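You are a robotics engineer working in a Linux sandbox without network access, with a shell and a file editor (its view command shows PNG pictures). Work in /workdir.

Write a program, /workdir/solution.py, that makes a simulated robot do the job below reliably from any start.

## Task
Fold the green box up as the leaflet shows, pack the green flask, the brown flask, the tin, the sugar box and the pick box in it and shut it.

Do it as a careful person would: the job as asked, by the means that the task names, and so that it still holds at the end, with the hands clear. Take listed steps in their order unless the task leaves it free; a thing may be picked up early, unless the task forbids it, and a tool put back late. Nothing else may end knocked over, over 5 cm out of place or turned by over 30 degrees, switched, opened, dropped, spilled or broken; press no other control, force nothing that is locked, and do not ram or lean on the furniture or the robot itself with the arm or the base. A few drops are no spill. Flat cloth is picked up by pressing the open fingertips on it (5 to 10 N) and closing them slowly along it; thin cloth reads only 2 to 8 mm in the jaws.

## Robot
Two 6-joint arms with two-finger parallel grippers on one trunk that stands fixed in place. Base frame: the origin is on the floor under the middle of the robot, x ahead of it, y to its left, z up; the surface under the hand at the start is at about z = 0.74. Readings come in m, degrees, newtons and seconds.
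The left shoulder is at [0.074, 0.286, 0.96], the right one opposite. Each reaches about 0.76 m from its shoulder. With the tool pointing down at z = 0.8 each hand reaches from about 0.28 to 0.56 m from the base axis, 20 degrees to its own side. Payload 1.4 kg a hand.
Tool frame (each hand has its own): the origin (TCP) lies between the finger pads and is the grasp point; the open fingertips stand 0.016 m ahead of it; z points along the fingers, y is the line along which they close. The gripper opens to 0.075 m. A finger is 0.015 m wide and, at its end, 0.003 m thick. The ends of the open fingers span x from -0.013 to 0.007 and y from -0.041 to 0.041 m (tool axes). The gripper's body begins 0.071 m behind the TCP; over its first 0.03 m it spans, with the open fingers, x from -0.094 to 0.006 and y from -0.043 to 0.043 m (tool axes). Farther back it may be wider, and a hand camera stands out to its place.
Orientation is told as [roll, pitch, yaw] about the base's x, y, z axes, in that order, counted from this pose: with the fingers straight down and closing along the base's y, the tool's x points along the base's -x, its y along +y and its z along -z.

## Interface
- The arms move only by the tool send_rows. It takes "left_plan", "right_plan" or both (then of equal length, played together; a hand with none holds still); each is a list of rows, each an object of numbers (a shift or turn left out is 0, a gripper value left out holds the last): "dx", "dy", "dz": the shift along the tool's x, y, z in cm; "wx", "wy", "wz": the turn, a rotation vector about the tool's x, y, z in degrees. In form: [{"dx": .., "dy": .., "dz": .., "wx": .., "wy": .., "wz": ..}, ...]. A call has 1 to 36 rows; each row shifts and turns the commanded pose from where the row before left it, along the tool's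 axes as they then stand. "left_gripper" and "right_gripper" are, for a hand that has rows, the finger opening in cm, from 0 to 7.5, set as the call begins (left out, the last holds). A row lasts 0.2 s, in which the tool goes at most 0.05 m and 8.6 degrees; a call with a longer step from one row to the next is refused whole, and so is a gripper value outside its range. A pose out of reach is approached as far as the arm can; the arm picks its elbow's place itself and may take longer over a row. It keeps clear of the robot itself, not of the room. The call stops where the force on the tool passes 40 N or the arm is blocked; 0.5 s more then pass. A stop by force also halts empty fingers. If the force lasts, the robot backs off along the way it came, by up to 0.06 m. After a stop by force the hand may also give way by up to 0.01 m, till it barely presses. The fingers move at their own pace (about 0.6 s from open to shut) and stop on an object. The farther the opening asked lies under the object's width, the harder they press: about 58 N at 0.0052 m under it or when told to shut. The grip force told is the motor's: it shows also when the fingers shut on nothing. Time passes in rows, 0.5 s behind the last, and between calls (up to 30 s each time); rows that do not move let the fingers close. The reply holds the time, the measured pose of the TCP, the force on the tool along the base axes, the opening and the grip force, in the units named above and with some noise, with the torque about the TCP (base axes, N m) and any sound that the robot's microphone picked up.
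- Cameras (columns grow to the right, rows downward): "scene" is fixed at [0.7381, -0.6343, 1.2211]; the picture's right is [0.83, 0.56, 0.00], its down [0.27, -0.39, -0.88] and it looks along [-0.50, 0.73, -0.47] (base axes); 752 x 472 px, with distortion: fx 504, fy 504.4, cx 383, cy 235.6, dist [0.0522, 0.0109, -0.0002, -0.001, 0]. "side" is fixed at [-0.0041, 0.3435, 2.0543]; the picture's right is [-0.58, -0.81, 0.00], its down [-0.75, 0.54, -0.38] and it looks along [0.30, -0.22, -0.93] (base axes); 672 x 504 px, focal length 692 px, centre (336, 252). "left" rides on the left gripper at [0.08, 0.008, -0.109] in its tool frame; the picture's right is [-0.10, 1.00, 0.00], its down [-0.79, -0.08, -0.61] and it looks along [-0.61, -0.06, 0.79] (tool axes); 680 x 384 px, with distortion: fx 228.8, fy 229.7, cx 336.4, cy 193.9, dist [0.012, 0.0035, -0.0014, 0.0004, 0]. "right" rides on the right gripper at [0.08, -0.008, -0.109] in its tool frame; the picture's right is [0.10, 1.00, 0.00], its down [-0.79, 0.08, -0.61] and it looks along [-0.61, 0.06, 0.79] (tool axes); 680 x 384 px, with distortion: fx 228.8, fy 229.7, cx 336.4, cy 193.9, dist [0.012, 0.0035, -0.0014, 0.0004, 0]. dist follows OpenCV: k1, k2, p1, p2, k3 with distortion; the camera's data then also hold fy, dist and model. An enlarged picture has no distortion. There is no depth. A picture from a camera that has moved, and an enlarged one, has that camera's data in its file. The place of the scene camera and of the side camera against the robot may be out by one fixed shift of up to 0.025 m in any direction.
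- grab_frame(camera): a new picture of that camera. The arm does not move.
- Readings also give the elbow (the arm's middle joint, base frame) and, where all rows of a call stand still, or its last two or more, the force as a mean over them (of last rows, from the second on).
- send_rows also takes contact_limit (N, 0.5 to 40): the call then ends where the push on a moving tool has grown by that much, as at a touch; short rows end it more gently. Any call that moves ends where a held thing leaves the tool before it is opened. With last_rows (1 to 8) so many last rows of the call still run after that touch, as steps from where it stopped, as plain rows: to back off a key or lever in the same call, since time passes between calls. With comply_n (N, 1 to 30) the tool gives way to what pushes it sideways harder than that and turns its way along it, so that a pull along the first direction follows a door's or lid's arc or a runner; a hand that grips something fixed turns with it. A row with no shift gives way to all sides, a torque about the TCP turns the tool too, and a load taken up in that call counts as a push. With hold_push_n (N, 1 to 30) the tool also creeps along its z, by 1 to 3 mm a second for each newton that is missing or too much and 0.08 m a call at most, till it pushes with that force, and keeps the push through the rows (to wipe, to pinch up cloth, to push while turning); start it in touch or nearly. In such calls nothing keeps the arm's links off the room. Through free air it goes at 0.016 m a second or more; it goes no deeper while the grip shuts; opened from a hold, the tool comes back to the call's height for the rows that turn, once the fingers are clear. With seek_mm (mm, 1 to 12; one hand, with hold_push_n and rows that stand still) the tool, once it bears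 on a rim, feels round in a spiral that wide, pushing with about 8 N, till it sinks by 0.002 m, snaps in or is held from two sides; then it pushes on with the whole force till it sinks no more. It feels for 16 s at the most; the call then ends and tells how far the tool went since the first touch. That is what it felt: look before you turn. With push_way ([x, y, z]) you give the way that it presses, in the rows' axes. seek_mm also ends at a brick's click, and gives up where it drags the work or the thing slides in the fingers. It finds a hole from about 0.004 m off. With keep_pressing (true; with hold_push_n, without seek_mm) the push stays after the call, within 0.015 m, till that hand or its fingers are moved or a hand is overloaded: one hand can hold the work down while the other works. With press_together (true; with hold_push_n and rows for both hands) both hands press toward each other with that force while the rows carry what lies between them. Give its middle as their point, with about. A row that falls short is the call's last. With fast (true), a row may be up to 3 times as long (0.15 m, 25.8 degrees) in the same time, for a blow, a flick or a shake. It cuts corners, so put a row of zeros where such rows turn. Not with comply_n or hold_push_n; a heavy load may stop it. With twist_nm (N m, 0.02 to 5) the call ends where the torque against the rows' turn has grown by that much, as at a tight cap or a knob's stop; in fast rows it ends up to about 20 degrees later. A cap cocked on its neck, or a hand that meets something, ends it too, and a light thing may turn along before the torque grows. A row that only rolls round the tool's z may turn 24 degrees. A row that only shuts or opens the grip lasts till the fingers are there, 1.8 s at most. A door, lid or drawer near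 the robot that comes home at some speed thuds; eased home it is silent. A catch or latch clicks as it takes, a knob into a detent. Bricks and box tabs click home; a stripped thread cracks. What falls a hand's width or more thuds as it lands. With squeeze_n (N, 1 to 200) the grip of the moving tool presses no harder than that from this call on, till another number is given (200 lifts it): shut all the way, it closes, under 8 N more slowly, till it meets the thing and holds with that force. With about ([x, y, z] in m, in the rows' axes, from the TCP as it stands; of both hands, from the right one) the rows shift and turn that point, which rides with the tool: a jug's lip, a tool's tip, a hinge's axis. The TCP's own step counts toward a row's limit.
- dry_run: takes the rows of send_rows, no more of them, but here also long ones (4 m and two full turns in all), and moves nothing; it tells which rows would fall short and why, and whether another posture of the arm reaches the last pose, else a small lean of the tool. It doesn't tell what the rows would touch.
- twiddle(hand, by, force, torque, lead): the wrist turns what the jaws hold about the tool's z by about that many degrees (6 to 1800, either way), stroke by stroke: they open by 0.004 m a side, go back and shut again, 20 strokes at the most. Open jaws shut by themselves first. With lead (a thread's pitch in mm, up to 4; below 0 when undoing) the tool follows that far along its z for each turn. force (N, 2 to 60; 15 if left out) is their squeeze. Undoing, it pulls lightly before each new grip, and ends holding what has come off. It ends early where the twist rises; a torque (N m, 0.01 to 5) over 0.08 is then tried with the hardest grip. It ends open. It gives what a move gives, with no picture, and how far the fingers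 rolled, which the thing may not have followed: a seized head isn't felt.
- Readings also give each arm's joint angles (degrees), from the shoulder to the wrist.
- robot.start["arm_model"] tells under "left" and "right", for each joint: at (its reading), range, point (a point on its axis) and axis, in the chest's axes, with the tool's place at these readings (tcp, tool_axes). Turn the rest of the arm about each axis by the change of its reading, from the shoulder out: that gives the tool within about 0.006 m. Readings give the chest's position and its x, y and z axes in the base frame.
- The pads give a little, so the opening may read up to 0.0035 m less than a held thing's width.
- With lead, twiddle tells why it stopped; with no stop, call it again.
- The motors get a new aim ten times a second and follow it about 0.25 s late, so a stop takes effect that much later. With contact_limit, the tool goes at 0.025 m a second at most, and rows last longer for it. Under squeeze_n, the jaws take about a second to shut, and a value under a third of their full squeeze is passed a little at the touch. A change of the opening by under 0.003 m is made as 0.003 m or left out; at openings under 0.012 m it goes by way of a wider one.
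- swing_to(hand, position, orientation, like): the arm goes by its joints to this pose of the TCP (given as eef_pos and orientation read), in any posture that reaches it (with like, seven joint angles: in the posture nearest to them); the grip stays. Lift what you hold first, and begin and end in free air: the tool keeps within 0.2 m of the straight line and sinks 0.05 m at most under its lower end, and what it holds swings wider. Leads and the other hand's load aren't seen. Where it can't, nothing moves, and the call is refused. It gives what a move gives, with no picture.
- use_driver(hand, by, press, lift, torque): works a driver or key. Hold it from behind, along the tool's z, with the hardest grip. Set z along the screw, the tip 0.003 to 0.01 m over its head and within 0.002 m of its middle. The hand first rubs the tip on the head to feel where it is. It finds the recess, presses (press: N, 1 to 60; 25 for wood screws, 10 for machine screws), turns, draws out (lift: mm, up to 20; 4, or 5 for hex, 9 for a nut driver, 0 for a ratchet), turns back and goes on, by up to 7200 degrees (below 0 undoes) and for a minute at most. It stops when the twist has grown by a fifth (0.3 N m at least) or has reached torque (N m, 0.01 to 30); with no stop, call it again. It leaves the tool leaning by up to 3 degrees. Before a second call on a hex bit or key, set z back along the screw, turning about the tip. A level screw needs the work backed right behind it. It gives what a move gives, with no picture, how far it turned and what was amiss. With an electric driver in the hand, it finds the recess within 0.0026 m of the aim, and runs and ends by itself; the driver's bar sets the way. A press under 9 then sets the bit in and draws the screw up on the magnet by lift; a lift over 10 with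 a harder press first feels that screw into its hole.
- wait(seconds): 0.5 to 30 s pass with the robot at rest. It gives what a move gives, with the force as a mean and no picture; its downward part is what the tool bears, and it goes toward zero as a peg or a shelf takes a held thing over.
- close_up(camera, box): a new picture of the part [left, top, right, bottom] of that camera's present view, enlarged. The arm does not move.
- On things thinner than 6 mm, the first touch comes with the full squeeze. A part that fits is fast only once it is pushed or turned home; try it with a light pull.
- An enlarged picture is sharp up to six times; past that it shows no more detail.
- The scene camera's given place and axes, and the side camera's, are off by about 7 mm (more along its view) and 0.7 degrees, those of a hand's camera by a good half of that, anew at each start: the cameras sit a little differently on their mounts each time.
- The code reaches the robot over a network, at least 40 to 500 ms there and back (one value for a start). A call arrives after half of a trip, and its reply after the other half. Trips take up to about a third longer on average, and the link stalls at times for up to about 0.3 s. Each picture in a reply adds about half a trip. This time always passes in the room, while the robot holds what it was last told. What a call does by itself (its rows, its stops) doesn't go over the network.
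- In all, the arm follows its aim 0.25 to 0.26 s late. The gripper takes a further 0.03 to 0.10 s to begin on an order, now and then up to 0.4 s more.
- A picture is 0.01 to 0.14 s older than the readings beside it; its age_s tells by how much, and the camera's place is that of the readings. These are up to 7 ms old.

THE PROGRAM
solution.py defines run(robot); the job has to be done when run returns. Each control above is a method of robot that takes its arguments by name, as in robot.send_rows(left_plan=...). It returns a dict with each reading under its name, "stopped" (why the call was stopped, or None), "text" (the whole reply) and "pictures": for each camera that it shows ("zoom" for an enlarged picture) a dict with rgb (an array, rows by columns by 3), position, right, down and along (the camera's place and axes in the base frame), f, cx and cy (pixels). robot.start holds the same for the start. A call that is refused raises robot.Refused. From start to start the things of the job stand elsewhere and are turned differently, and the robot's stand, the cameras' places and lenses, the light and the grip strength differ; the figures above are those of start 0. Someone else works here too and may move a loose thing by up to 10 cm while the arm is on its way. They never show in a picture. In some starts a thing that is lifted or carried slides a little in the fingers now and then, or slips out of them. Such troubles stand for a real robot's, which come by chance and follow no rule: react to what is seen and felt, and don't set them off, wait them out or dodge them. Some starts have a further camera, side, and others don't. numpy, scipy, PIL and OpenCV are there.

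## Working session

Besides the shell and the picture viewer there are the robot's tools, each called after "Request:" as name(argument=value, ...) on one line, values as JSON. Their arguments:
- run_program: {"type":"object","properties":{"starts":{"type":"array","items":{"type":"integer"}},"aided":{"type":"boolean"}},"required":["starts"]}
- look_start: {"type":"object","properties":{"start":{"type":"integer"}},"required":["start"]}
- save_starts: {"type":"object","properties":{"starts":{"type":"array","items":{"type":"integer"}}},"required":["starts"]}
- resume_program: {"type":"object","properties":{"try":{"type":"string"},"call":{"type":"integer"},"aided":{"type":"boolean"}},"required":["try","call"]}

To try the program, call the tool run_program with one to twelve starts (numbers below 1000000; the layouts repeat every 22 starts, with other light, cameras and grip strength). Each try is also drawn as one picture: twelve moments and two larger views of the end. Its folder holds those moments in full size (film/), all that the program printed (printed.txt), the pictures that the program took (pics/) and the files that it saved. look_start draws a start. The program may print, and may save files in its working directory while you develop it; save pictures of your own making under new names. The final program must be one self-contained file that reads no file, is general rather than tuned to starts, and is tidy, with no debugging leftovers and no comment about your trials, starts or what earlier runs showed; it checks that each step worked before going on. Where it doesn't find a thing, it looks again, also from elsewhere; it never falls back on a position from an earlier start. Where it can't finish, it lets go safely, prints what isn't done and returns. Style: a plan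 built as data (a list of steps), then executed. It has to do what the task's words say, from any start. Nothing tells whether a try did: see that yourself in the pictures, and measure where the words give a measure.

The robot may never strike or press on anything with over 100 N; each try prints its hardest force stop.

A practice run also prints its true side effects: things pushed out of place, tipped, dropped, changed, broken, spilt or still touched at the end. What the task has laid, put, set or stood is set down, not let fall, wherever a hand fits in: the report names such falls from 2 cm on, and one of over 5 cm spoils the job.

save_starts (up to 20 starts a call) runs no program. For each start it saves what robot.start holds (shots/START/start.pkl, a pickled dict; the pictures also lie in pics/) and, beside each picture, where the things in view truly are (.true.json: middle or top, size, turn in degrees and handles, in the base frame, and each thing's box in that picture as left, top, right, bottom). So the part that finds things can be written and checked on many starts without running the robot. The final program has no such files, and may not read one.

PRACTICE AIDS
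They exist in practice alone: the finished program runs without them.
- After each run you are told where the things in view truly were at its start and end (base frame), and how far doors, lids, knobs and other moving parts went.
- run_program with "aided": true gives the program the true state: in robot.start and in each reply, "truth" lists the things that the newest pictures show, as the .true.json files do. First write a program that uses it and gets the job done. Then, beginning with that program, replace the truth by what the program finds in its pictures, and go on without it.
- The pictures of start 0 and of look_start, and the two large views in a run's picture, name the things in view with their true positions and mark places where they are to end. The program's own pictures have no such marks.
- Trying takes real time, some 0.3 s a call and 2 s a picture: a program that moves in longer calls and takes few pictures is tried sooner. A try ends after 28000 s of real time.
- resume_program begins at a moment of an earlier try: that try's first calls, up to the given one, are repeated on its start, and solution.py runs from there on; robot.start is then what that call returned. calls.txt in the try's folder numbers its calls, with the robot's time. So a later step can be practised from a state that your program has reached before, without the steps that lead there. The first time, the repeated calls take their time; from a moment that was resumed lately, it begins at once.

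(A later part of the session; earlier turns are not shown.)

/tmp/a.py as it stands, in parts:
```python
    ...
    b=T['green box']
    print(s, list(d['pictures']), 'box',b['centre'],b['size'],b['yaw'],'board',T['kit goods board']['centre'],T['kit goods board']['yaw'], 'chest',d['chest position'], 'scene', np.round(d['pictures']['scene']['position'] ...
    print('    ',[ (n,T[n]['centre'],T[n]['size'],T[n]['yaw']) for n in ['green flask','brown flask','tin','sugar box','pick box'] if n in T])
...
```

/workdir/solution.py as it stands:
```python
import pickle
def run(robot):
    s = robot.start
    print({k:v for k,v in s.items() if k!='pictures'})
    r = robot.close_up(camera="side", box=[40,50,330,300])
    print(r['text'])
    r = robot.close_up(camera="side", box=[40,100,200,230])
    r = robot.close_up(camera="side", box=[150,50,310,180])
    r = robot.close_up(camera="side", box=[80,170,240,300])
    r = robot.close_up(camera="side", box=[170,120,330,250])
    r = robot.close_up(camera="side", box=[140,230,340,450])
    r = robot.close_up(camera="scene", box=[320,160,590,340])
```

```bash
cd /workdir; sed -i "s/'board',T\['kit goods board'\]\['centre'\],T\['kit goods board'\]\['yaw'\], //" /tmp/a.py; python3 /tmp/a.py
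```

```text
0 ['scene', 'right', 'left', 'side'] box [0.371, 0.251, 0.741] [0.213, 0.163, 0.003] -179.0 chest [-0.0001, -0.0, 0.9601] scene [ 0.74 -0.63  1.22] (472, 752, 3)
     [('green flask', [0.387, -0.256, 0.758], [0.094, 0.04, 0.02], -86.0), ('brown flask', [0.311, -0.262, 0.758], [0.094, 0.04, 0.02], -86.0), ('tin', [0.519, -0.201, 0.757], [0.049, 0.049, 0.019], -86.0), ('sugar box', [0.526, -0.291, 0.758], [0.056, 0.04, 0.02], -86.0), ('pick box', [0.456, -0.251, 0.757], [0.085, 0.028, 0.018], -86.0)]
     ['green flask', 'brown flask', 'tin', 'sugar box', 'pick box', 'kit goods board']
1 ['scene', 'right', 'left', 'side'] box [0.437, 0.349, 0.741] [0.213, 0.163, 0.003] 171.0 chest [0.0002, 0.0, 0.96] scene [ 0.55 -0.93  1.12] (472, 752, 3)
     [('green flask', [0.524, -0.191, 0.758], [0.094, 0.04, 0.02], 76.0), ('brown flask', [0.598, -0.209, 0.758], [0.094, 0.04, 0.02], 76.0), ('tin', [0.381, -0.201, 0.757], [0.049, 0.049, 0.019], 76.0), ('sugar box', [0.403, -0.113, 0.758], [0.056, 0.04, 0.02], 76.0), ('pick box', [0.457, -0.173, 0.757], [0.085, 0.028, 0.018], 76.0)]
     ['green flask', 'brown flask', 'tin', 'sugar box', 'pick box']
2 ['scene', 'right', 'left', 'side'] box [0.402, 0.261, 0.741] [0.213, 0.163, 0.003] -168.0 chest [0.0002, 0.0001, 0.96] scene [-0.05 -0.77  1.08] (472, 752, 3)
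     [('green flask', [0.377, -0.189, 0.758], [0.094, 0.04, 0.02], -90.0), ('brown flask', [0.301, -0.189, 0.758], [0.094, 0.04, 0.02], -90.0), ('tin', [0.513, -0.145, 0.757], [0.049, 0.049, 0.019], -90.0), ('sugar box', [0.513, -0.235, 0.758], [0.056, 0.04, 0.02], -90.0), ('pick box', [0.446, -0.19, 0.757], [0.085, 0.028, 0.018], -90.0)]
     ['green flask', 'brown flask', 'tin', 'sugar box', 'pick box']
3 ['scene', 'right', 'left', 'side'] box [0.463, 0.248, 0.741] [0.213, 0.163, 0.003] -177.0 chest [-0.0, -0.0001, 0.96] scene [-0.08 -0.76  1.18] (472, 752, 3)
     [('green flask', [0.427, -0.189, 0.758], [0.094, 0.04, 0.02], -90.0), ('brown flask', [0.351, -0.189, 0.758], [0.094, 0.04, 0.02], -90.0), ('tin', [0.563, -0.145, 0.757], [0.049, 0.049, 0.019], -90.0), ('sugar box', [0.563, -0.235, 0.758], [0.056, 0.04, 0.02], -90.0), ('pick box', [0.496, -0.19, 0.757], [0.085, 0.028, 0.018], -90.0)]
     ['green flask', 'brown flask', 'tin', 'sugar box', 'pick box']
4 ['scene', 'right', 'left', 'side'] box [0.366, 0.305, 0.741] [0.213, 0.163, 0.003] 168.0 chest [-0.0001, 0.0001, 0.9601] scene [ 0.62 -0.87  1.17] (472, 752, 3)
     [('green flask', [0.525, -0.222, 0.758], [0.094, 0.04, 0.02], 115.0), ('brown flask', [0.594, -0.19, 0.758], [0.094, 0.04, 0.02], 115.0), ('tin', [0.42, -0.319, 0.757], [0.049, 0.049, 0.019], 115.0), ('sugar box', [0.383, -0.238, 0.758], [0.056, 0.04, 0.02], 115.0), ('pick box', [0.462, -0.25, 0.757], [0.085, 0.028, 0.018], 115.0)]
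     ['green flask', 'brown flask', 'tin', 'sugar box', 'pick box']
5 ['scene', 'right', 'left', 'side'] box [0.377, 0.145, 0.741] [0.213, 0.163, 0.003] 174.0 chest [0.0001, -0.0001, 0.9601] scene [-0.1  -1.12  1.27] (472, 752, 3)
     [('green flask', [0.343, -0.379, 0.758], [0.094, 0.04, 0.02], -93.0), ('brown flask', [0.267, -0.375, 0.758], [0.094, 0.04, 0.02], -93.0), ('tin', [0.481, -0.341, 0.757], [0.049, 0.049, 0.019], -93.0), ('sugar box', [0.477, -0.431, 0.758], [0.056, 0.04, 0.02], -93.0), ('pick box', [0.412, -0.383, 0.757], [0.085, 0.028, 0.018], -93.0)]
     ['green flask', 'brown flask', 'tin', 'sugar box', 'pick box', 'kit goods board']
6 ['scene', 'right', 'left', 'side'] box [0.463, 0.338, 0.741] [0.213, 0.163, 0.003] 177.0 chest [-0.0001, -0.0001, 0.9599] scene [ 0.71 -0.8   1.24] (472, 752, 3)
     [('green flask', [0.427, -0.089, 0.758], [0.094, 0.04, 0.02], -90.0), ('brown flask', [0.351, -0.089, 0.758], [0.094, 0.04, 0.02], -90.0), ('tin', [0.563, -0.045, 0.757], [0.049, 0.049, 0.019], -90.0), ('sugar box', [0.563, -0.135, 0.758], [0.056, 0.04, 0.02], -90.0), ('pick box', [0.496, -0.09, 0.757], [0.085, 0.028, 0.018], -90.0)]
     ['green flask', 'brown flask', 'tin', 'sugar box', 'pick box']
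7 ['scene', 'right', 'left', 'side'] box [0.499, 0.258, 0.741] [0.213, 0.163, 0.003] -170.0 chest [-0.0, 0.0, 0.96] scene [ 0.44 -0.93  1.23] (472, 752, 3)
     [('green flask', [0.511, -0.27, 0.758], [0.094, 0.04, 0.02], -115.0), ('brown flask', [0.442, -0.238, 0.758], [0.094, 0.04, 0.02], -115.0), ('tin', [0.653, -0.288, 0.757], [0.049, 0.049, 0.019], -115.0), ('sugar box', [0.614, -0.37, 0.758], [0.056, 0.04, 0.02], -115.0), ('pick box', [0.573, -0.3, 0.757], [0.085, 0.028, 0.018], -115.0)]
     ['green flask', 'brown flask', 'tin', 'sugar box', 'pick box', 'kit goods board']
8 ['scene', 'right', 'left', 'side'] box [0.434, 0.259, 0.741] [0.213, 0.163, 0.003] -168.0 chest [0.0, 0.0001, 0.9599] scene [-0.1  -0.81  1.14] (472, 752, 3)
     [('green flask', [0.47, -0.28, 0.758], [0.094, 0.04, 0.02], 101.0), ('brown flask', [0.545, -0.265, 0.758], [0.094, 0.04, 0.02], 101.0), ('tin', [0.346, -0.35, 0.757], [0.049, 0.049, 0.019], 101.0), ('sugar box', [0.328, -0.262, 0.758], [0.056, 0.04, 0.02], 101.0), ('pick box', [0.403, -0.293, 0.757], [0.085, 0.028, 0.018], 101.0)]
     ['green flask', 'brown flask', 'tin', 'sugar box', 'pick box']
9 ['scene', 'right', 'left', 'side'] box [0.418, 0.164, 0.741] [0.213, 0.163, 0.003] 170.0 chest [-0.0001, 0.0, 0.96] scene [ 0.06 -0.92  1.08] (472, 752, 3)
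     [('green flask', [0.414, -0.409, 0.758], [0.094, 0.04, 0.02], 8.0), ('brown flask', [0.426, -0.484, 0.758], [0.094, 0.04, 0.02], 8.0), ('tin', [0.351, -0.281, 0.757], [0.049, 0.049, 0.019], 8.0), ('sugar box', [0.44, -0.267, 0.758], [0.056, 0.04, 0.02], 8.0), ('pick box', [0.405, -0.34, 0.757], [0.085, 0.028, 0.018], 8.0)]
     ['green flask', 'brown flask', 'tin', 'sugar box', 'pick box', 'kit goods board']
10 ['scene', 'right', 'left', 'side'] box [0.34, 0.255, 0.741] [0.213, 0.163, 0.003] 177.0 chest [0.0, -0.0002, 0.9601] scene [ 0.61 -1.11  1.15] (472, 752, 3)
     [('green flask', [0.439, -0.24, 0.758], [0.094, 0.04, 0.02], 103.0), ('brown flask', [0.513, -0.224, 0.758], [0.094, 0.04, 0.02], 103.0), ('tin', [0.316, -0.313, 0.757], [0.049, 0.049, 0.019], 103.0), ('sugar box', [0.296, -0.225, 0.758], [0.056, 0.04, 0.02], 103.0), ('pick box', [0.372, -0.255, 0.757], [0.085, 0.028, 0.018], 103.0)]
     ['green flask', 'brown flask', 'tin', 'sugar box', 'pick box', 'kit goods board']
11 ['scene', 'right', 'left', 'side'] box [0.406, 0.259, 0.741] [0.213, 0.163, 0.003] -178.0 chest [0.0001, 0.0001, 0.9599] scene [ 0.18 -0.83  1.09] (472, 752, 3)
     [('green flask', [0.309, -0.268, 0.758], [0.094, 0.04, 0.02], 1.0), ('brown flask', [0.31, -0.344, 0.758], [0.094, 0.04, 0.02], 1.0), ('tin', [0.263, -0.133, 0.757], [0.049, 0.049, 0.019], 1.0), ('sugar box', [0.353, -0.132, 0.758], [0.056, 0.04, 0.02], 1.0), ('pick box', [0.309, -0.199, 0.757], [0.085, 0.028, 0.018], 1.0)]
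     ['green flask', 'brown flask', 'tin', 'sugar box', 'pick box', 'kit goods board']
12 ['scene', 'right', 'left', 'side'] box [0.481, 0.203, 0.741] [0.213, 0.163, 0.003] -170.0 chest [0.0001, 0.0, 0.9599] scene [ 0.49 -0.95  1.23] (472, 752, 3)
     [('green flask', [0.427, -0.251, 0.758], [0.094, 0.04, 0.02], -88.0), ('brown flask', [0.351, -0.254, 0.758], [0.094, 0.04, 0.02], -88.0), ('tin', [0.562, -0.203, 0.757], [0.049, 0.049, 0.019], -88.0), ('sugar box', [0.565, -0.293, 0.758], [0.056, 0.04, 0.02], -88.0), ('pick box', [0.496, -0.25, 0.757], [0.085, 0.028, 0.018], -88.0)]
     ['green flask', 'brown flask', 'tin', 'sugar box', 'pick box']
13 ['scene', 'right', 'left', 'side'] box [0.485, 0.259, 0.741] [0.213, 0.163, 0.003] 178.0 chest [0.0, 0.0001, 0.9599] scene [ 0.86 -1.19  1.43] (472, 752, 3)
     [('green flask', [0.484, -0.258, 0.758], [0.094, 0.04, 0.02], -75.0), ('brown flask', [0.411, -0.278, 0.758], [0.094, 0.04, 0.02], -75.0), ('tin', [0.604, -0.181, 0.757], [0.049, 0.049, 0.019], -75.0), ('sugar box', [0.628, -0.268, 0.758], [0.056, 0.04, 0.02], -75.0), ('pick box', [0.551, -0.241, 0.757], [0.085, 0.028, 0.018], -75.0)]
     ['green flask', 'brown flask', 'tin', 'sugar box', 'pick box']
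14 ['scene', 'right', 'left', 'side'] box [0.412, 0.144, 0.741] [0.213, 0.163, 0.003] 174.0 chest [-0.0001, -0.0001, 0.96] scene [-0.32 -1.37  1.41] (472, 752, 3)
     [('green flask', [0.378, -0.354, 0.758], [0.094, 0.04, 0.02], -85.0), ('brown flask', [0.302, -0.361, 0.758], [0.094, 0.04, 0.02], -85.0), ('tin', [0.51, -0.299, 0.757], [0.049, 0.049, 0.019], -85.0), ('sugar box', [0.517, -0.389, 0.758], [0.056, 0.04, 0.02], -85.0), ('pick box', [0.447, -0.35, 0.757], [0.085, 0.028, 0.018], -85.0)]
     ['green flask', 'brown flask', 'tin', 'sugar box', 'pick box', 'kit goods board']
15 ['scene', 'right', 'left', 'side'] box [0.43, 0.241, 0.741] [0.213, 0.163, 0.003] -180.0 chest [0.0002, 0.0002, 0.96] scene [-0.13 -1.18  1.14] (472, 752, 3)
     [('green flask', [0.496, -0.245, 0.758], [0.094, 0.04, 0.02], 82.0), ('brown flask', [0.572, -0.256, 0.758], [0.094, 0.04, 0.02], 82.0), ('tin', [0.355, -0.269, 0.757], [0.049, 0.049, 0.019], 82.0), ('sugar box', [0.369, -0.179, 0.758], [0.056, 0.04, 0.02], 82.0), ('pick box', [0.428, -0.234, 0.757], [0.085, 0.028, 0.018], 82.0)]
     ['green flask', 'brown flask', 'tin', 'sugar box', 'pick box']
16 ['scene', 'right', 'left', 'side'] box [0.476, 0.214, 0.741] [0.213, 0.163, 0.003] -173.0 chest [0.0002, 0.0001, 0.96] scene [-0.22  0.53  1.23] (472, 752, 3)
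     [('green flask', [0.419, -0.313, 0.758], [0.094, 0.04, 0.02], -95.0), ('brown flask', [0.343, -0.307, 0.758], [0.094, 0.04, 0.02], -95.0), ('tin', [0.558, -0.281, 0.757], [0.049, 0.049, 0.019], -95.0), ('sugar box', [0.55, -0.371, 0.758], [0.056, 0.04, 0.02], -95.0), ('pick box', [0.487, -0.32, 0.757], [0.085, 0.028, 0.018], -95.0)]
     ['green flask', 'brown flask', 'tin', 'sugar box', 'pick box', 'kit goods board']
17 ['scene', 'right', 'left', 'side'] box [0.424, 0.205, 0.741] [0.213, 0.163, 0.003] 178.0 chest [0.0001, -0.0001, 0.96] scene [ 0.01 -0.83  1.17] (472, 752, 3)
     [('green flask', [0.501, -0.313, 0.758], [0.094, 0.04, 0.02], 116.0), ('brown flask', [0.569, -0.279, 0.758], [0.094, 0.04, 0.02], 116.0), ('tin', [0.399, -0.413, 0.757], [0.049, 0.049, 0.019], 116.0), ('sugar box', [0.359, -0.332, 0.758], [0.056, 0.04, 0.02], 116.0), ('pick box', [0.439, -0.343, 0.757], [0.085, 0.028, 0.018], 116.0)]
     ['green flask', 'brown flask', 'tin', 'sugar box', 'pick box', 'kit goods board']
18 ['scene', 'right', 'left', 'side'] box [0.457, 0.21, 0.741] [0.213, 0.163, 0.003] 172.0 chest [-0.0, -0.0001, 0.9601] scene [ 0.8  -1.27  1.34] (472, 752, 3)
     [('green flask', [0.523, -0.322, 0.758], [0.094, 0.04, 0.02], 101.0), ('brown flask', [0.598, -0.307, 0.758], [0.094, 0.04, 0.02], 101.0), ('tin', [0.399, -0.392, 0.757], [0.049, 0.049, 0.019], 101.0), ('sugar box', [0.381, -0.304, 0.758], [0.056, 0.04, 0.02], 101.0), ('pick box', [0.456, -0.335, 0.757], [0.085, 0.028, 0.018], 101.0)]
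     ['green flask', 'brown flask', 'tin', 'sugar box', 'pick box']
19 ['scene', 'right', 'left', 'side'] box [0.464, 0.143, 0.741] [0.213, 0.163, 0.003] 178.0 chest [-0.0001, 0.0002, 0.9601] scene [-0.1  -1.12  1.13] (472, 752, 3)
     [('green flask', [0.367, -0.294, 0.758], [0.094, 0.04, 0.02], -89.0), ('brown flask', [0.291, -0.296, 0.758], [0.094, 0.04, 0.02], -89.0), ('tin', [0.502, -0.246, 0.757], [0.049, 0.049, 0.019], -89.0), ('sugar box', [0.505, -0.336, 0.758], [0.056, 0.04, 0.02], -89.0), ('pick box', [0.436, -0.293, 0.757], [0.085, 0.028, 0.018], -89.0)]
     ['green flask', 'brown flask', 'tin', 'sugar box', 'pick box', 'kit goods board']
green box right lid wing 20 pivot [0.1019 0.2113 0.    ] [0.0011 0.0007 0.    ] centre [0.1223 0.2146 0.    ] axis [-0. -1.  0.] [90.0, 0.0] [[0.1389 0.2272 0.    ]]
green box lid 20 pivot [-1.000e-04  1.346e-01  0.000e+00] [0.0008 0.0004 0.    ] centre [0.     0.2112 0.    ] axis [ 1. -0.  0.] [90.0, 0.0] []
green box right back ear 20 pivot [0.1337 0.0783 0.    ] [0.0005 0.0007 0.    ] centre [0.1329 0.1076 0.    ] axis [ 1. -0.  0.] [90.0, 0.0] [[0.1286 0.1303 0.    ]]
green box back wall 20 pivot [-0.0001  0.0816  0.    ] [0.0007 0.0005 0.    ] centre [-1.000e-04  1.084e-01  0.000e+00] axis [ 1. -0.  0.] [90.0, 0.0] []
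green box lid flap 19 pivot [-2.000e-04  2.875e-01  0.000e+00] [0.0014 0.0004 0.    ] centre [-1.000e-04  3.098e-01  0.000e+00] axis [ 1. -0.  0.] [90.0, 0.0] [[0.     0.3246 0.    ]]
green box right side 20 pivot [0.1064 0.     0.    ] [0.0004 0.0006 0.    ] centre [1.332e-01 1.000e-04 0.000e+00] axis [-0. -1.  0.] [90.0, 0.0] []
green box left lid wing 14 pivot [-0.1019  0.2114  0.    ] [0.0011 0.0006 0.    ] centre [-0.1224  0.2147  0.    ] axis [0. 1. 0.] [90.0, 0.0] [[-0.1391  0.2273  0.    ]]
green box left back ear 14 pivot [-0.1337  0.0783  0.    ] [0.0005 0.0008 0.    ] centre [-0.133   0.1075  0.    ] axis [ 1. -0.  0.] [90.0, 0.0] [[-0.1225  0.1302  0.    ]]
green box left side 2 pivot [-0.1064  0.0006  0.    ] [0.0001 0.0003 0.    ] centre [-0.1334  0.0007  0.    ] axis [0.01 1.   0.  ] [90.0, 0.0] []
green box right front ear 12 pivot [ 0.1338 -0.0781  0.    ] [0.0006 0.0007 0.    ] centre [ 0.1331 -0.1075  0.    ] axis [-1.  0.  0.] [90.0, 0.0] [[ 0.1287 -0.13    0.    ]]
green box front wall 7 pivot [ 0.0001 -0.0818  0.    ] [0.0004 0.0004 0.    ] centre [ 1.000e-04 -1.084e-01  0.000e+00] axis [-1. -0.  0.] [90.0, 0.0] []
green box wall top 1 pivot [-0.0004 -0.135   0.    ] [0. 0. 0.] centre [ 0.     -0.1381  0.    ] axis [-0.99  0.    0.  ] [90.0, 0.0] []
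green box inner wall 1 pivot [-0.0007 -0.142   0.    ] [0. 0. 0.] centre [-1.000e-04 -1.675e-01  0.000e+00] axis [-0.99  0.    0.  ] [90.0, 0.0] [[-0.0003 -0.1858  0.    ]]
```

View /workdir/pics/all_scene.png

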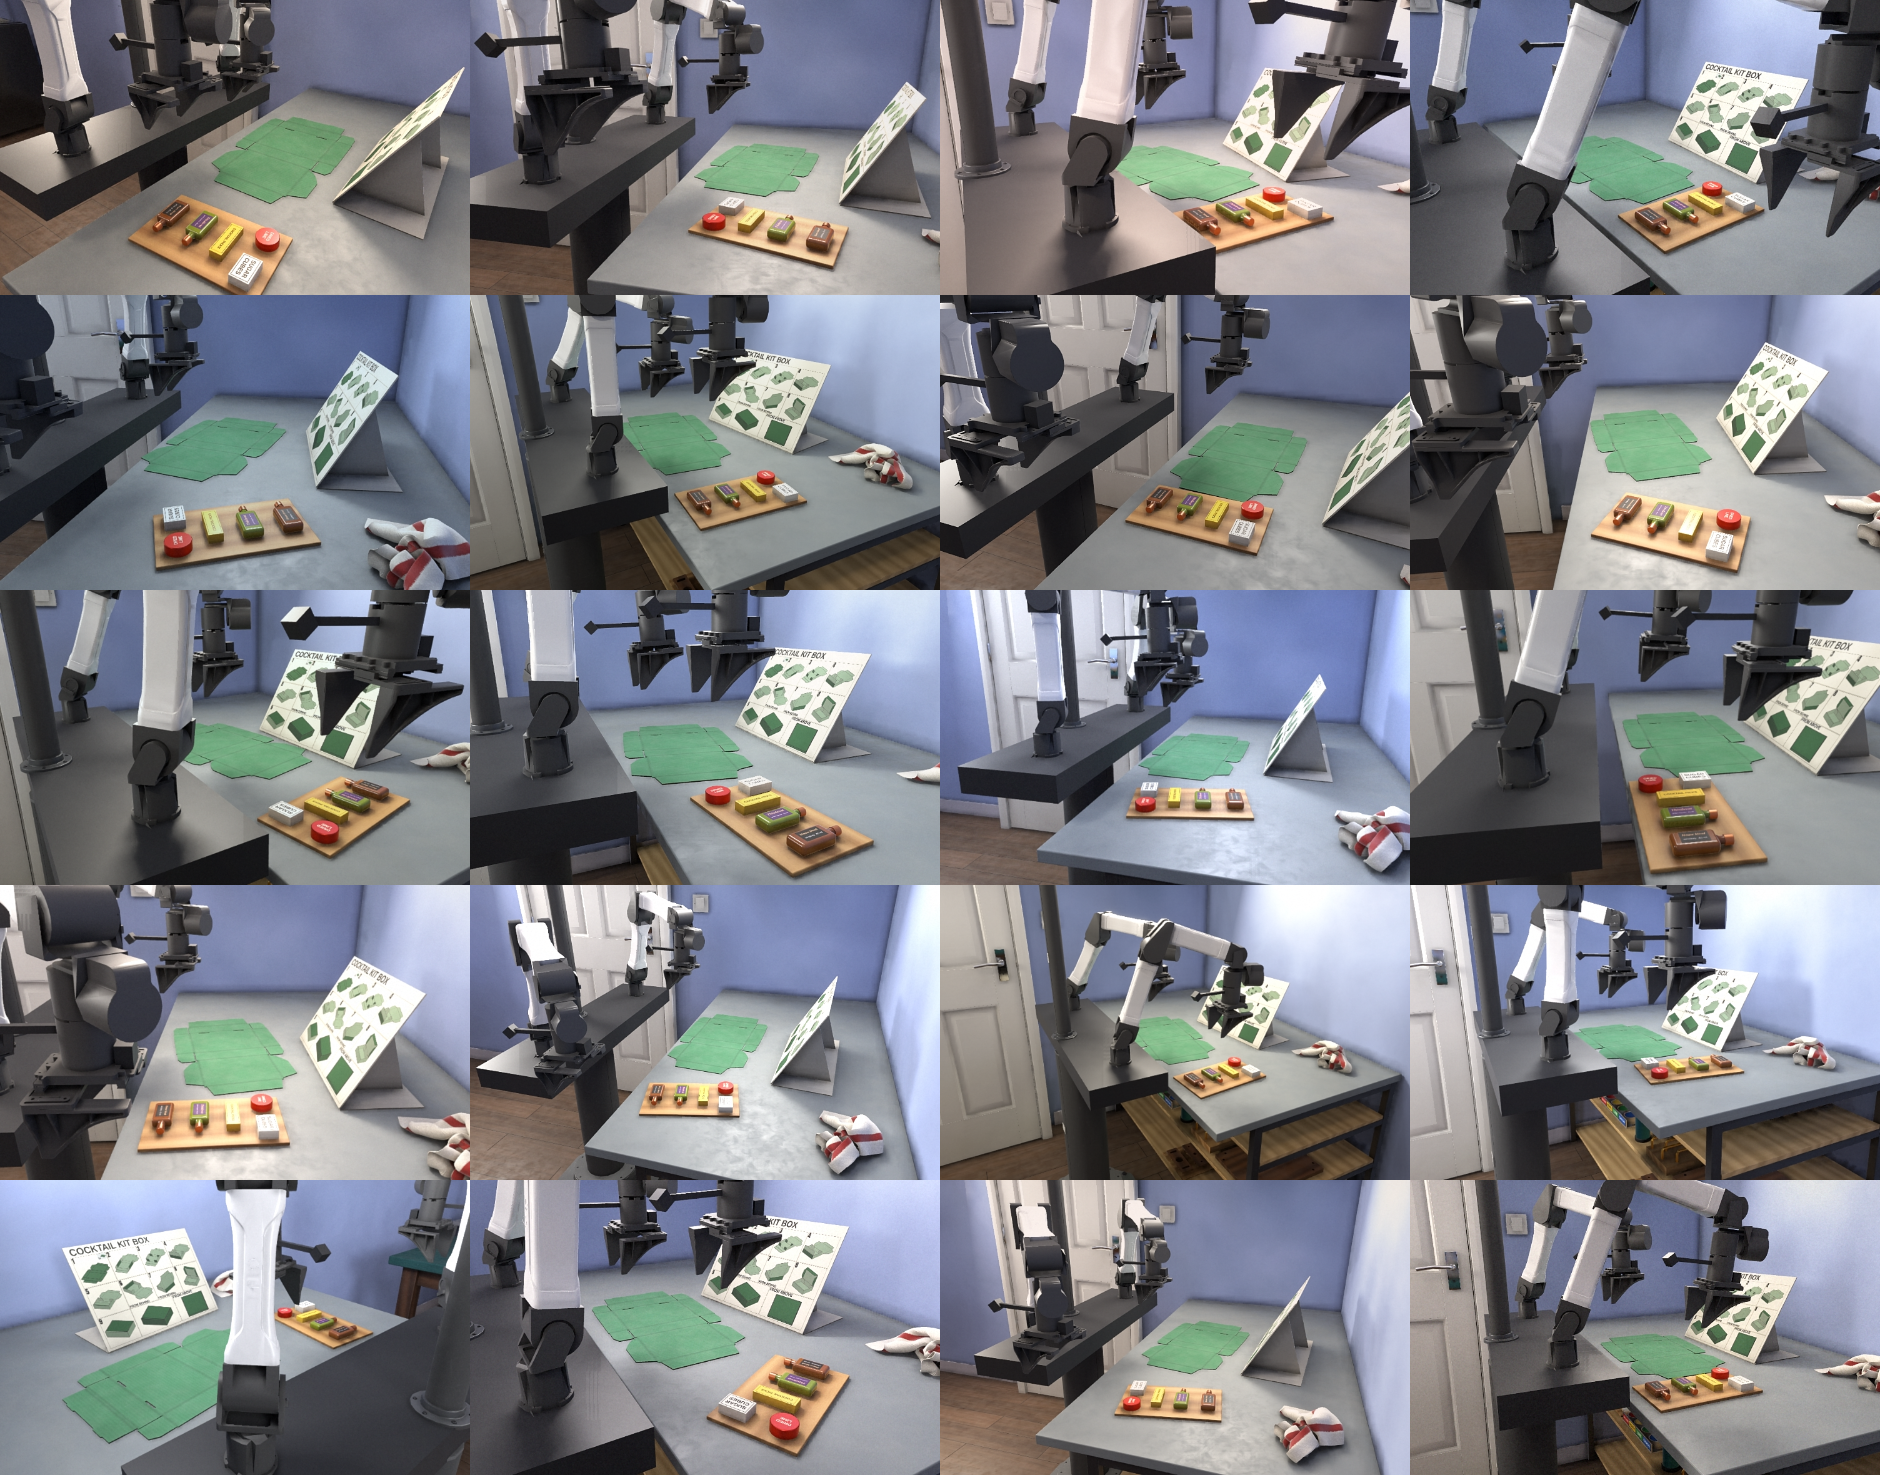

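```bash
cd /workdir; cat > /tmp/a.py <<'EOF'
import pickle, json, glob, numpy as np, cv2
ims=[]
for s in range(20):
    d=pickle.load(open(f'shots/{s}/start.pkl','rb'))
    p=d['pictures']['side']
    print(s,np.round(p['position'],2),p['rgb'].shape,p['f'], d['left_eef_pos'],d['right_eef_pos'], d['pictures']['left']['f'], d['pictures']['left']['rgb'].shape)
    ims.append(cv2.resize(p['rgb'],(400,300)))
M=np.vstack([np.hstack(ims[i*5:i*5+5]) for i in range(4)])
cv2.imwrite('pics/all_side.png',M[:,:,::-1])
print(d['pictures']['left'].keys())
EOF
python3 /tmp/a.py; which gcc g++ clang; python3 -c "import mujoco" ; python3 -c "import matplotlib; print('mpl')"; python3 -c "import numba"; python3 --version
```

```text
0 [-0.    0.34  2.05] (504, 672, 3) 692.4 [0.2711, 0.0402, 0.9525] [0.308, -0.2463, 0.9882] 228.8 (384, 680, 3)
1 [0.2  0.2  1.87] (504, 672, 3) 500.3 [0.3095, 0.1191, 0.951] [0.2542, -0.4758, 0.9974] 228.8 (384, 680, 3)
2 [0.23 0.17 1.81] (504, 672, 3) 492.8 [0.31, 0.1172, 0.951] [0.2532, -0.472, 0.9839] 228.8 (384, 680, 3)
3 [0.21 0.15 1.8 ] (504, 672, 3) 604.8 [0.3095, 0.119, 0.9728] [0.3131, -0.5329, 0.9511] 228.8 (384, 680, 3)
4 [0.12 0.15 1.83] (504, 672, 3) 577.2 [0.2648, 0.0571, 0.9526] [0.2452, -0.478, 0.9679] 228.8 (384, 680, 3)
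5 [0.52 0.23 1.73] (504, 672, 3) 427.4 [0.2711, -0.0138, 0.9537] [0.2843, -0.3603, 1.0297] 228.8 (384, 680, 3)
6 [0.21 0.17 1.82] (504, 672, 3) 544.7 [0.3673, 0.2479, 0.9505] [0.2806, -0.4286, 0.9842] 228.8 (384, 680, 3)
7 [0.3  0.26 1.83] (504, 672, 3) 510.7 [0.2639, 0.0569, 0.9529] [0.2367, -0.4959, 0.9981] 228.8 (384, 680, 3)
8 [0.18 0.16 1.83] (504, 672, 3) 589.0 [0.3246, 0.0878, 0.9506] [0.226, -0.4996, 1.0011] 228.8 (384, 680, 3)
9 [0.2  0.05 1.81] (504, 672, 3) 638.5 [0.2726, -0.0121, 0.9532] [0.3039, -0.3282, 0.9749] 228.8 (384, 680, 3)
10 [0.14 0.21 1.75] (504, 672, 3) 587.0 [0.2708, 0.0405, 0.9527] [0.2766, -0.1873, 1.0157] 228.8 (384, 680, 3)
11 [0.18 0.09 1.81] (504, 672, 3) 570.6 [0.269, 0.0508, 0.9522] [0.3726, -0.2778, 0.9505] 228.8 (384, 680, 3)
12 [0.29 0.04 1.83] (504, 672, 3) 692.4 [0.3172, 0.113, 0.95] [0.2859, -0.5631, 0.9535] 228.8 (384, 680, 3)
13 [0.26 0.25 1.8 ] (504, 672, 3) 589.0 [0.3099, 0.1235, 0.9876] [0.3005, -0.5504, 0.9525] 228.8 (384, 680, 3)
14 [0.56 0.01 1.76] (504, 672, 3) 538.1 [0.2736, -0.0134, 0.9788] [0.3551, -0.3988, 0.9506] 228.8 (384, 680, 3)
15 [0.22 0.18 1.81] (504, 672, 3) 605.4 [0.3249, 0.0748, 0.9513] [0.24, -0.4883, 1.0091] 228.8 (384, 680, 3)
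16 [ 0.29 -0.18  1.84] (504, 672, 3) 526.9 [0.2664, 0.0473, 0.9528] [0.2195, -0.5073, 0.9726] 228.8 (384, 680, 3)
17 [0.2  0.12 1.81] (504, 672, 3) 639.9 [0.2721, 0.0278, 0.953] [0.3389, -0.272, 0.9943] 228.8 (384, 680, 3)
18 [0.2  0.45 1.7 ] (504, 672, 3) 499.7 [0.2728, 0.0203, 0.952] [0.2547, -0.5868, 0.9523] 228.8 (384, 680, 3)
19 [ 0.25 -0.01  1.78] (504, 672, 3) 593.9 [0.272, 0.0202, 0.9522] [0.3491, -0.3746, 0.9502] 228.8 (384, 680, 3)
dict_keys(['position', 'right', 'down', 'along', 'f', 'cx', 'cy', 'fy', 'dist', 'model', 'age_s', 'rgb'])
Python 3.13.15which: no gcc in (/usr/local/sbin:/usr/local/bin:/usr/sbin:/usr/bin:/sbin:/bin)
which: no g++ in (/usr/local/sbin:/usr/local/bin:/usr/sbin:/usr/bin:/sbin:/bin)
which: no clang in (/usr/local/sbin:/usr/local/bin:/usr/sbin:/usr/bin:/sbin:/bin)
Traceback (most recent call last):
  File "<string>", line 1, in <module>
    import matplotlib; print('mpl')
    ^^^^^^^^^^^^^^^^^
ModuleNotFoundError: No module named 'matplotlib'
Traceback (most recent call last):
  File "<string>", line 1, in <module>
    import numba
ModuleNotFoundError: No module named 'numba'
```

View /workdir/pics/all_side.png

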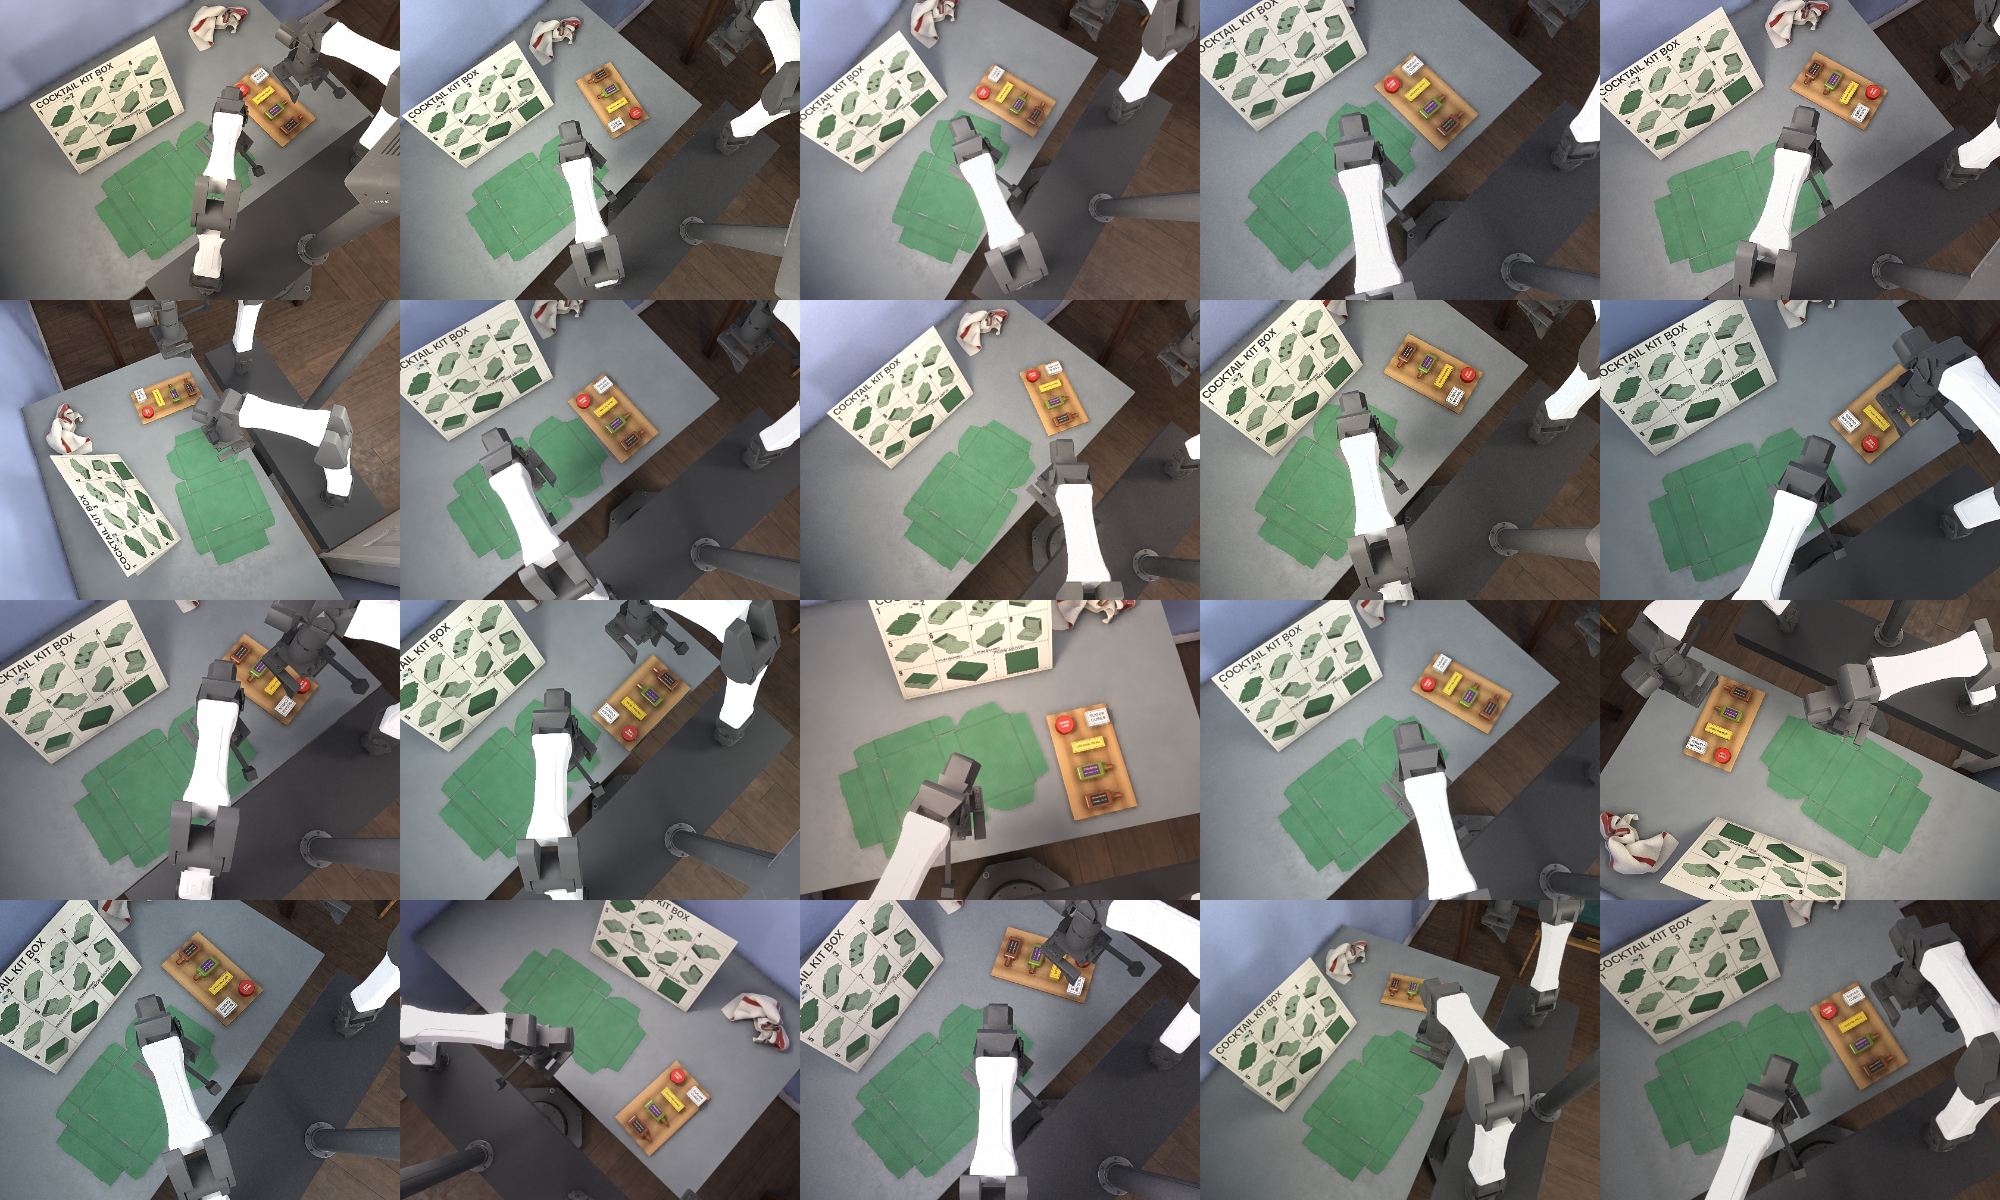

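```bash
mkdir -p /workdir/dev; cd /workdir; cat > dev/kin.py <<'EOF'
import numpy as np, cv2, time, pickle
from scipy.spatial.transform import Rotation as Rot
np.set_printoptions(precision=4, suppress=True, linewidth=170)
HANDS = ("left", "right")
DOWN = np.diag([-1.0, 1.0, -1.0])
def unit(v):
    v = np.asarray(v, float); return v / np.linalg.norm(v)
def rot(axis, deg):
    return Rot.from_rotvec(unit(axis) * np.radians(deg)).as_matrix()
def pose(R=np.eye(3), p=(0, 0, 0)):
    T = np.eye(4); T[:3, :3] = R; T[:3, 3] = p; return T
def inv(T):
    return pose(T[:3, :3].T, -T[:3, :3].T @ T[:3, 3])
def apply(T, p):
    return np.asarray(p, float) @ T[:3, :3].T + T[:3, 3]
def rotvec(R):
    return np.degrees(Rot.from_matrix(R).as_rotvec())
def rpy(o):
    return Rot.from_euler("xyz", o, degrees=True).as_matrix() @ DOWN
def read_pose(r, h):
    return pose(rpy(r[h + "_orientation"]), r[h + "_eef_pos"])
def blend(A, B, t):
    w = Rot.from_matrix(A[:3, :3].T @ B[:3, :3]).as_rotvec()
    return pose(A[:3, :3] @ Rot.from_rotvec(w * t).as_matrix(), A[:3, 3] * (1 - t) + B[:3, 3] * t)
LIM = np.array([[-148, 173], [-88, 118], [2, 175], [-88, 88], [2, 178], [-118, 118.]])
def chain(h):
    s = 1 if h == "left" else -1
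    P = np.array([[.06, .3*s, .96], [.08, .3*s, .96], [.08, .3*s, 1.224], [.02, .3*s, 1.469], [.02, .3*s, 1.543], [.02, .3*s, 1.543]])
    A = np.array([[0, 0, -s], [0, 1, 0], [0, 1, 0], [0, 1, 0], [-s, 0, 0], [0, s, 0.]])
    T = pose(np.array([[1, 0, 0], [0, 0, s], [0, -s, 0.]]).T, [.064, .1337*s, 1.543])
    return P, A, T
def fk(h, q, full=False):
    P, A, T = chain(h); M = np.eye(4); pts = []; ax = []
    for p, a, t in zip(P, A, q):
        pts.append(apply(M, p)); ax.append(M[:3, :3] @ a)
        R = rot(a, t); M = M @ pose(R, p - R @ p)
    return (M @ T, np.array(pts), np.array(ax)) if full else M @ T
def ik(h, T):
    s = 1 if h == "left" else -1
    x, z = T[:3, 0], T[:3, 2]
    W = T[:3, 3] - .044 * x - .1663 * z - [.06, .3 * s, .96]
    az = np.arctan2(W[1], W[0]); e = np.array([np.cos(az), np.sin(az), 0]); n = np.array([-e[1], e[0], 0])
    phi = np.arctan2(z @ e, z[2])
    if phi < -1: phi += 2*np.pi
    q5 = np.degrees(np.arccos(np.clip(-s * (z @ n), -1, 1)))
    r, hh = W @ e - .02 - .074 * np.sin(phi), W[2] - .074 * np.cos(phi)
    l1, l2 = .264, np.hypot(.06, .245); d = np.hypot(r, hh)
    c = (d*d - l1*l1 - l2*l2) / (2*l1*l2)
    b = np.arccos(np.clip(c, -1, 1))
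    q2 = np.arctan2(r, hh) - np.arctan2(l2*np.sin(b), l1 + l2*np.cos(b))
    q3 = b + np.arctan2(.06, .245)
    a5 = np.cos(phi) * e - np.sin(phi) * np.array([0, 0, 1.])
    q6 = np.degrees(np.arctan2(np.cross(a5, x) @ -z, a5 @ x))
    q = np.array([-s*np.degrees(az), np.degrees(q2), np.degrees(q3), np.degrees(phi - q2 - q3), q5, q6])
    margin = min((q - LIM[:, 0]).min(), (LIM[:, 1] - q).min(), (l1 + l2 - d) * 1000)
    return q, margin
def joints(r, h):
    return np.delete(r[h + "_joint angles"], 2)
def tool(z, x):
    z = unit(z); x = np.asarray(x, float); x = unit(x - z * (x @ z))
    return np.column_stack([x, np.cross(z, x), z])
def cam_pose(pic):
    R = np.column_stack([pic["right"], pic["down"], pic["along"]])
    U, _, V = np.linalg.svd(R)
    return pose(U @ V, pic["position"])
def project(pic, P, C=None):
    Q = apply(inv(cam_pose(pic) if C is None else C), P)
    z = np.maximum(Q[..., 2], 1e-4); x, y = Q[..., 0] / z, Q[..., 1] / z
    k1, k2, p1, p2, k3 = pic.get("dist") or (0,) * 5
    r = np.minimum(x*x + y*y, 9); k = 1 + r * (k1 + r * (k2 + r * k3))
    x, y = x*k + 2*p1*x*y + p2*(r + 2*x*x), y*k + p1*(r + 2*y*y) + 2*p2*x*y
    return np.stack([pic["f"] * x + pic["cx"], pic.get("fy", pic["f"]) * y + pic["cy"]], -1)
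EOF
cat > dev/exp.py <<'EOF'
class Rig:
    def __init__(s, robot):
        s.robot = robot; s.r = robot.start; s.log = []
        s.cmd = {h: read_pose(s.r, h) for h in HANDS}
    def now(s, h): return read_pose(s.r, h)
    def take(s, r, tag=""):
        if "left_eef_pos" in r: s.r = r
        s.log.append(dict(r, tag=tag, cmd={h: s.cmd[h].copy() for h in HANDS})); return r
    def go(s, left=None, right=None, step=.03, turn=7, hold=0, tag="", **kw):
        paths = {h: ([p] if isinstance(p, np.ndarray) else list(p)) for h, p in (("left", left), ("right", right)) if p is not None}
        N = max(len(p) for p in paths.values()); seq = {h: [s.cmd[h]] for h in paths}
        for i in range(N):
            tg = {h: p[min(i, len(p) - 1)] for h, p in paths.items()}; fr = {h: seq[h][-1] for h in paths}
            n = max(max(np.linalg.norm(tg[h][:3, 3] - fr[h][:3, 3]) / step, np.linalg.norm(rotvec(fr[h][:3, :3].T @ tg[h][:3, :3])) / turn) for h in paths)
            n = max(1, int(np.ceil(n - 1e-6)))
            for h in paths: seq[h] += [blend(fr[h], tg[h], (k + 1) / n) for k in range(n)]
        for h in paths: seq[h] += [seq[h][-1]] * hold
        n = len(next(iter(seq.values()))) - 1
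        for a in range(0, n, 36):
            args = {}
            for h in paths:
                rows = []
                for k in range(a, min(n, a + 36)):
                    D = inv(seq[h][k]) @ seq[h][k + 1]
                    rows.append(dict(zip(("dx", "dy", "dz", "wx", "wy", "wz"), map(float, [*D[:3, 3] * 100, *rotvec(D[:3, :3])]))))
                args[h + "_plan"] = rows; s.cmd[h] = seq[h][min(n, a + 36)]
            r = s.take(s.robot.send_rows(**args, **kw), tag)
            if r["stopped"]:
                print("STOP", tag, r["stopped"]); break
        return r
    def show(s, h, tag=""):
        T = s.now(h); C = s.cmd[h]
        print(tag, h, "p", T[:3, 3], "err mm", np.round((T[:3, 3] - C[:3, 3]) * 1000, 1), "deg", np.round(rotvec(T[:3, :3] @ C[:3, :3].T), 1), "F", s.r[h + "_wrist_force"], "dq", np.round(joints(s.r, h) - ik(h, C)[0], 1), "w", s.r[h+"_gripper_width"])
    def pic(s, cam, tag=""):
        r = s.robot.grab_frame(camera=cam); s.take(r, tag); return r["pictures"][cam]
    def zoom(s, cam, P, size, tag=""):
        p = s.robot.start["pictures"].get(cam) or s.pic(cam); H, W = p["rgb"].shape[:2]
        c = project(p, np.array(P)); k = size * p["f"] / np.linalg.norm(np.array(P) - p["position"]) / 2
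        b = [max(0, c[0] - k * W / H), max(0, c[1] - k), min(W, c[0] + k * W / H), min(H, c[1] + k)]
        r = s.robot.close_up(camera=cam, box=[int(v) for v in b]); s.take(r, tag); return r["pictures"]["zoom"]
    def truth(s, short=True):
        out = []
        for t in s.log[-1].get("truth", []):
            if "now" in t: out.append("%s=%.0f" % (t["name"][10:], t["now"]))
            elif t["name"] == "green box": out.append("box %s %s tilt %s" % (t["centre"], t["yaw"], t["tilt"]))
        print("   truth:", ", ".join(out))
    def save(s): pickle.dump(s.log, open("log.pkl", "wb"))
EOF
cat > dev/mk.sh <<'EOF'
#!/bin/bash
cd /workdir; cat dev/kin.py dev/exp.py "$@" > solution.py
EOF
chmod +x dev/mk.sh
cat > /tmp/a.py <<'EOF'
import sys; sys.path.insert(0,'/workdir/dev')
from kin import *
for s in (0,3):
  d=pickle.load(open(f'shots/{s}/start.pkl','rb'))
  for h in HANDS:
    T=read_pose(d,h); q=joints(d,h); print(q, ik(h,T), np.abs(fk(h,q)-T).max())
    print(inv(T)@cam_pose(d['pictures'][h]))
EOF
python3 /tmp/a.py
cat > dev/e1.py <<'EOF'
def run(robot):
    g = Rig(robot)
    r = g.go(left=g.cmd["left"], hold=2); print(r["text"]); print(r.keys(), r["pictures"].keys()); g.show("left")
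    for i in range(2): g.go(left=g.cmd["left"], hold=2); g.show("left")
    for p, R in [((.37,.25,.95), DOWN), ((.37,.25,.85), DOWN), ((.45,.25,.85), DOWN), ((.37,.25,.85), DOWN), ((.37,.15,.85), DOWN), ((.37,.25,.85), DOWN),((.37,.25,.95), DOWN)]:
        g.go(left=pose(R,p)); g.show("left"); g.go(left=g.cmd["left"], hold=2); g.show("left", "   "); g.pic("left")
    for yaw in (0, 30, 75, 120):
        g.go(right=pose(rot([0,0,1],yaw)@DOWN,(.40,-.25,.90)), right_gripper=0 if yaw in(30,120) else 7.5, hold=3); g.show("right")
        g.zoom("scene",(.40,-.25,.97),.25); g.pic("right")
    g.save()
EOF
dev/mk.sh dev/e1.py
```

```text
[45.8 19.9 87.3 72.2 90.5 45. ] (array([45.8255, 19.9573, 87.1565, 72.2492, 90.4941, 44.9221]), np.float64(15.750821073795848)) 0.0018067999908814476
[[-0.0977 -0.7862 -0.6102  0.0802]
 [ 0.9952 -0.0772 -0.0599  0.0072]
 [ 0.     -0.6131  0.79   -0.108 ]
 [ 0.      0.      0.      1.    ]]
[10.1  5.3 97.1 77.5 89.3  9.8] (array([10.0684,  5.3614, 97.1351, 77.4833, 89.2932, -9.7691]), np.float64(10.516715162134219)) 0.33517283352468996
[[ 0.0968 -0.786  -0.6106  0.0802]
 [ 0.9953  0.076   0.0601 -0.0073]
 [-0.0008 -0.6135  0.7897 -0.1108]
 [ 0.      0.      0.      1.    ]]
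[31.4 15.8 88.2 75.7 89.4 30.6] (array([31.4451, 15.7834, 88.2129, 75.7341, 89.3463, 30.5473]), np.float64(12.265913171985133)) 0.0017128951131894256
[[-0.0968 -0.7867 -0.6097  0.0804]
 [ 0.9953 -0.0761 -0.0597  0.0075]
 [ 0.0006 -0.6126  0.7904 -0.1081]
 [ 0.      0.      0.      1.    ]]
[-38.2  23.1  83.1  73.2  89.8 -37.4] (array([-38.2668,  23.0628,  83.2095,  73.1294,  89.7948,  37.3647]), np.float64(14.870591452336413)) 0.9528605899963797
[[ 0.0986 -0.787  -0.6091  0.0798]
 [ 0.9951  0.0785  0.0596 -0.0075]
 [ 0.0009 -0.612   0.7909 -0.1109]
 [ 0.      0.      0.      1.    ]]
```

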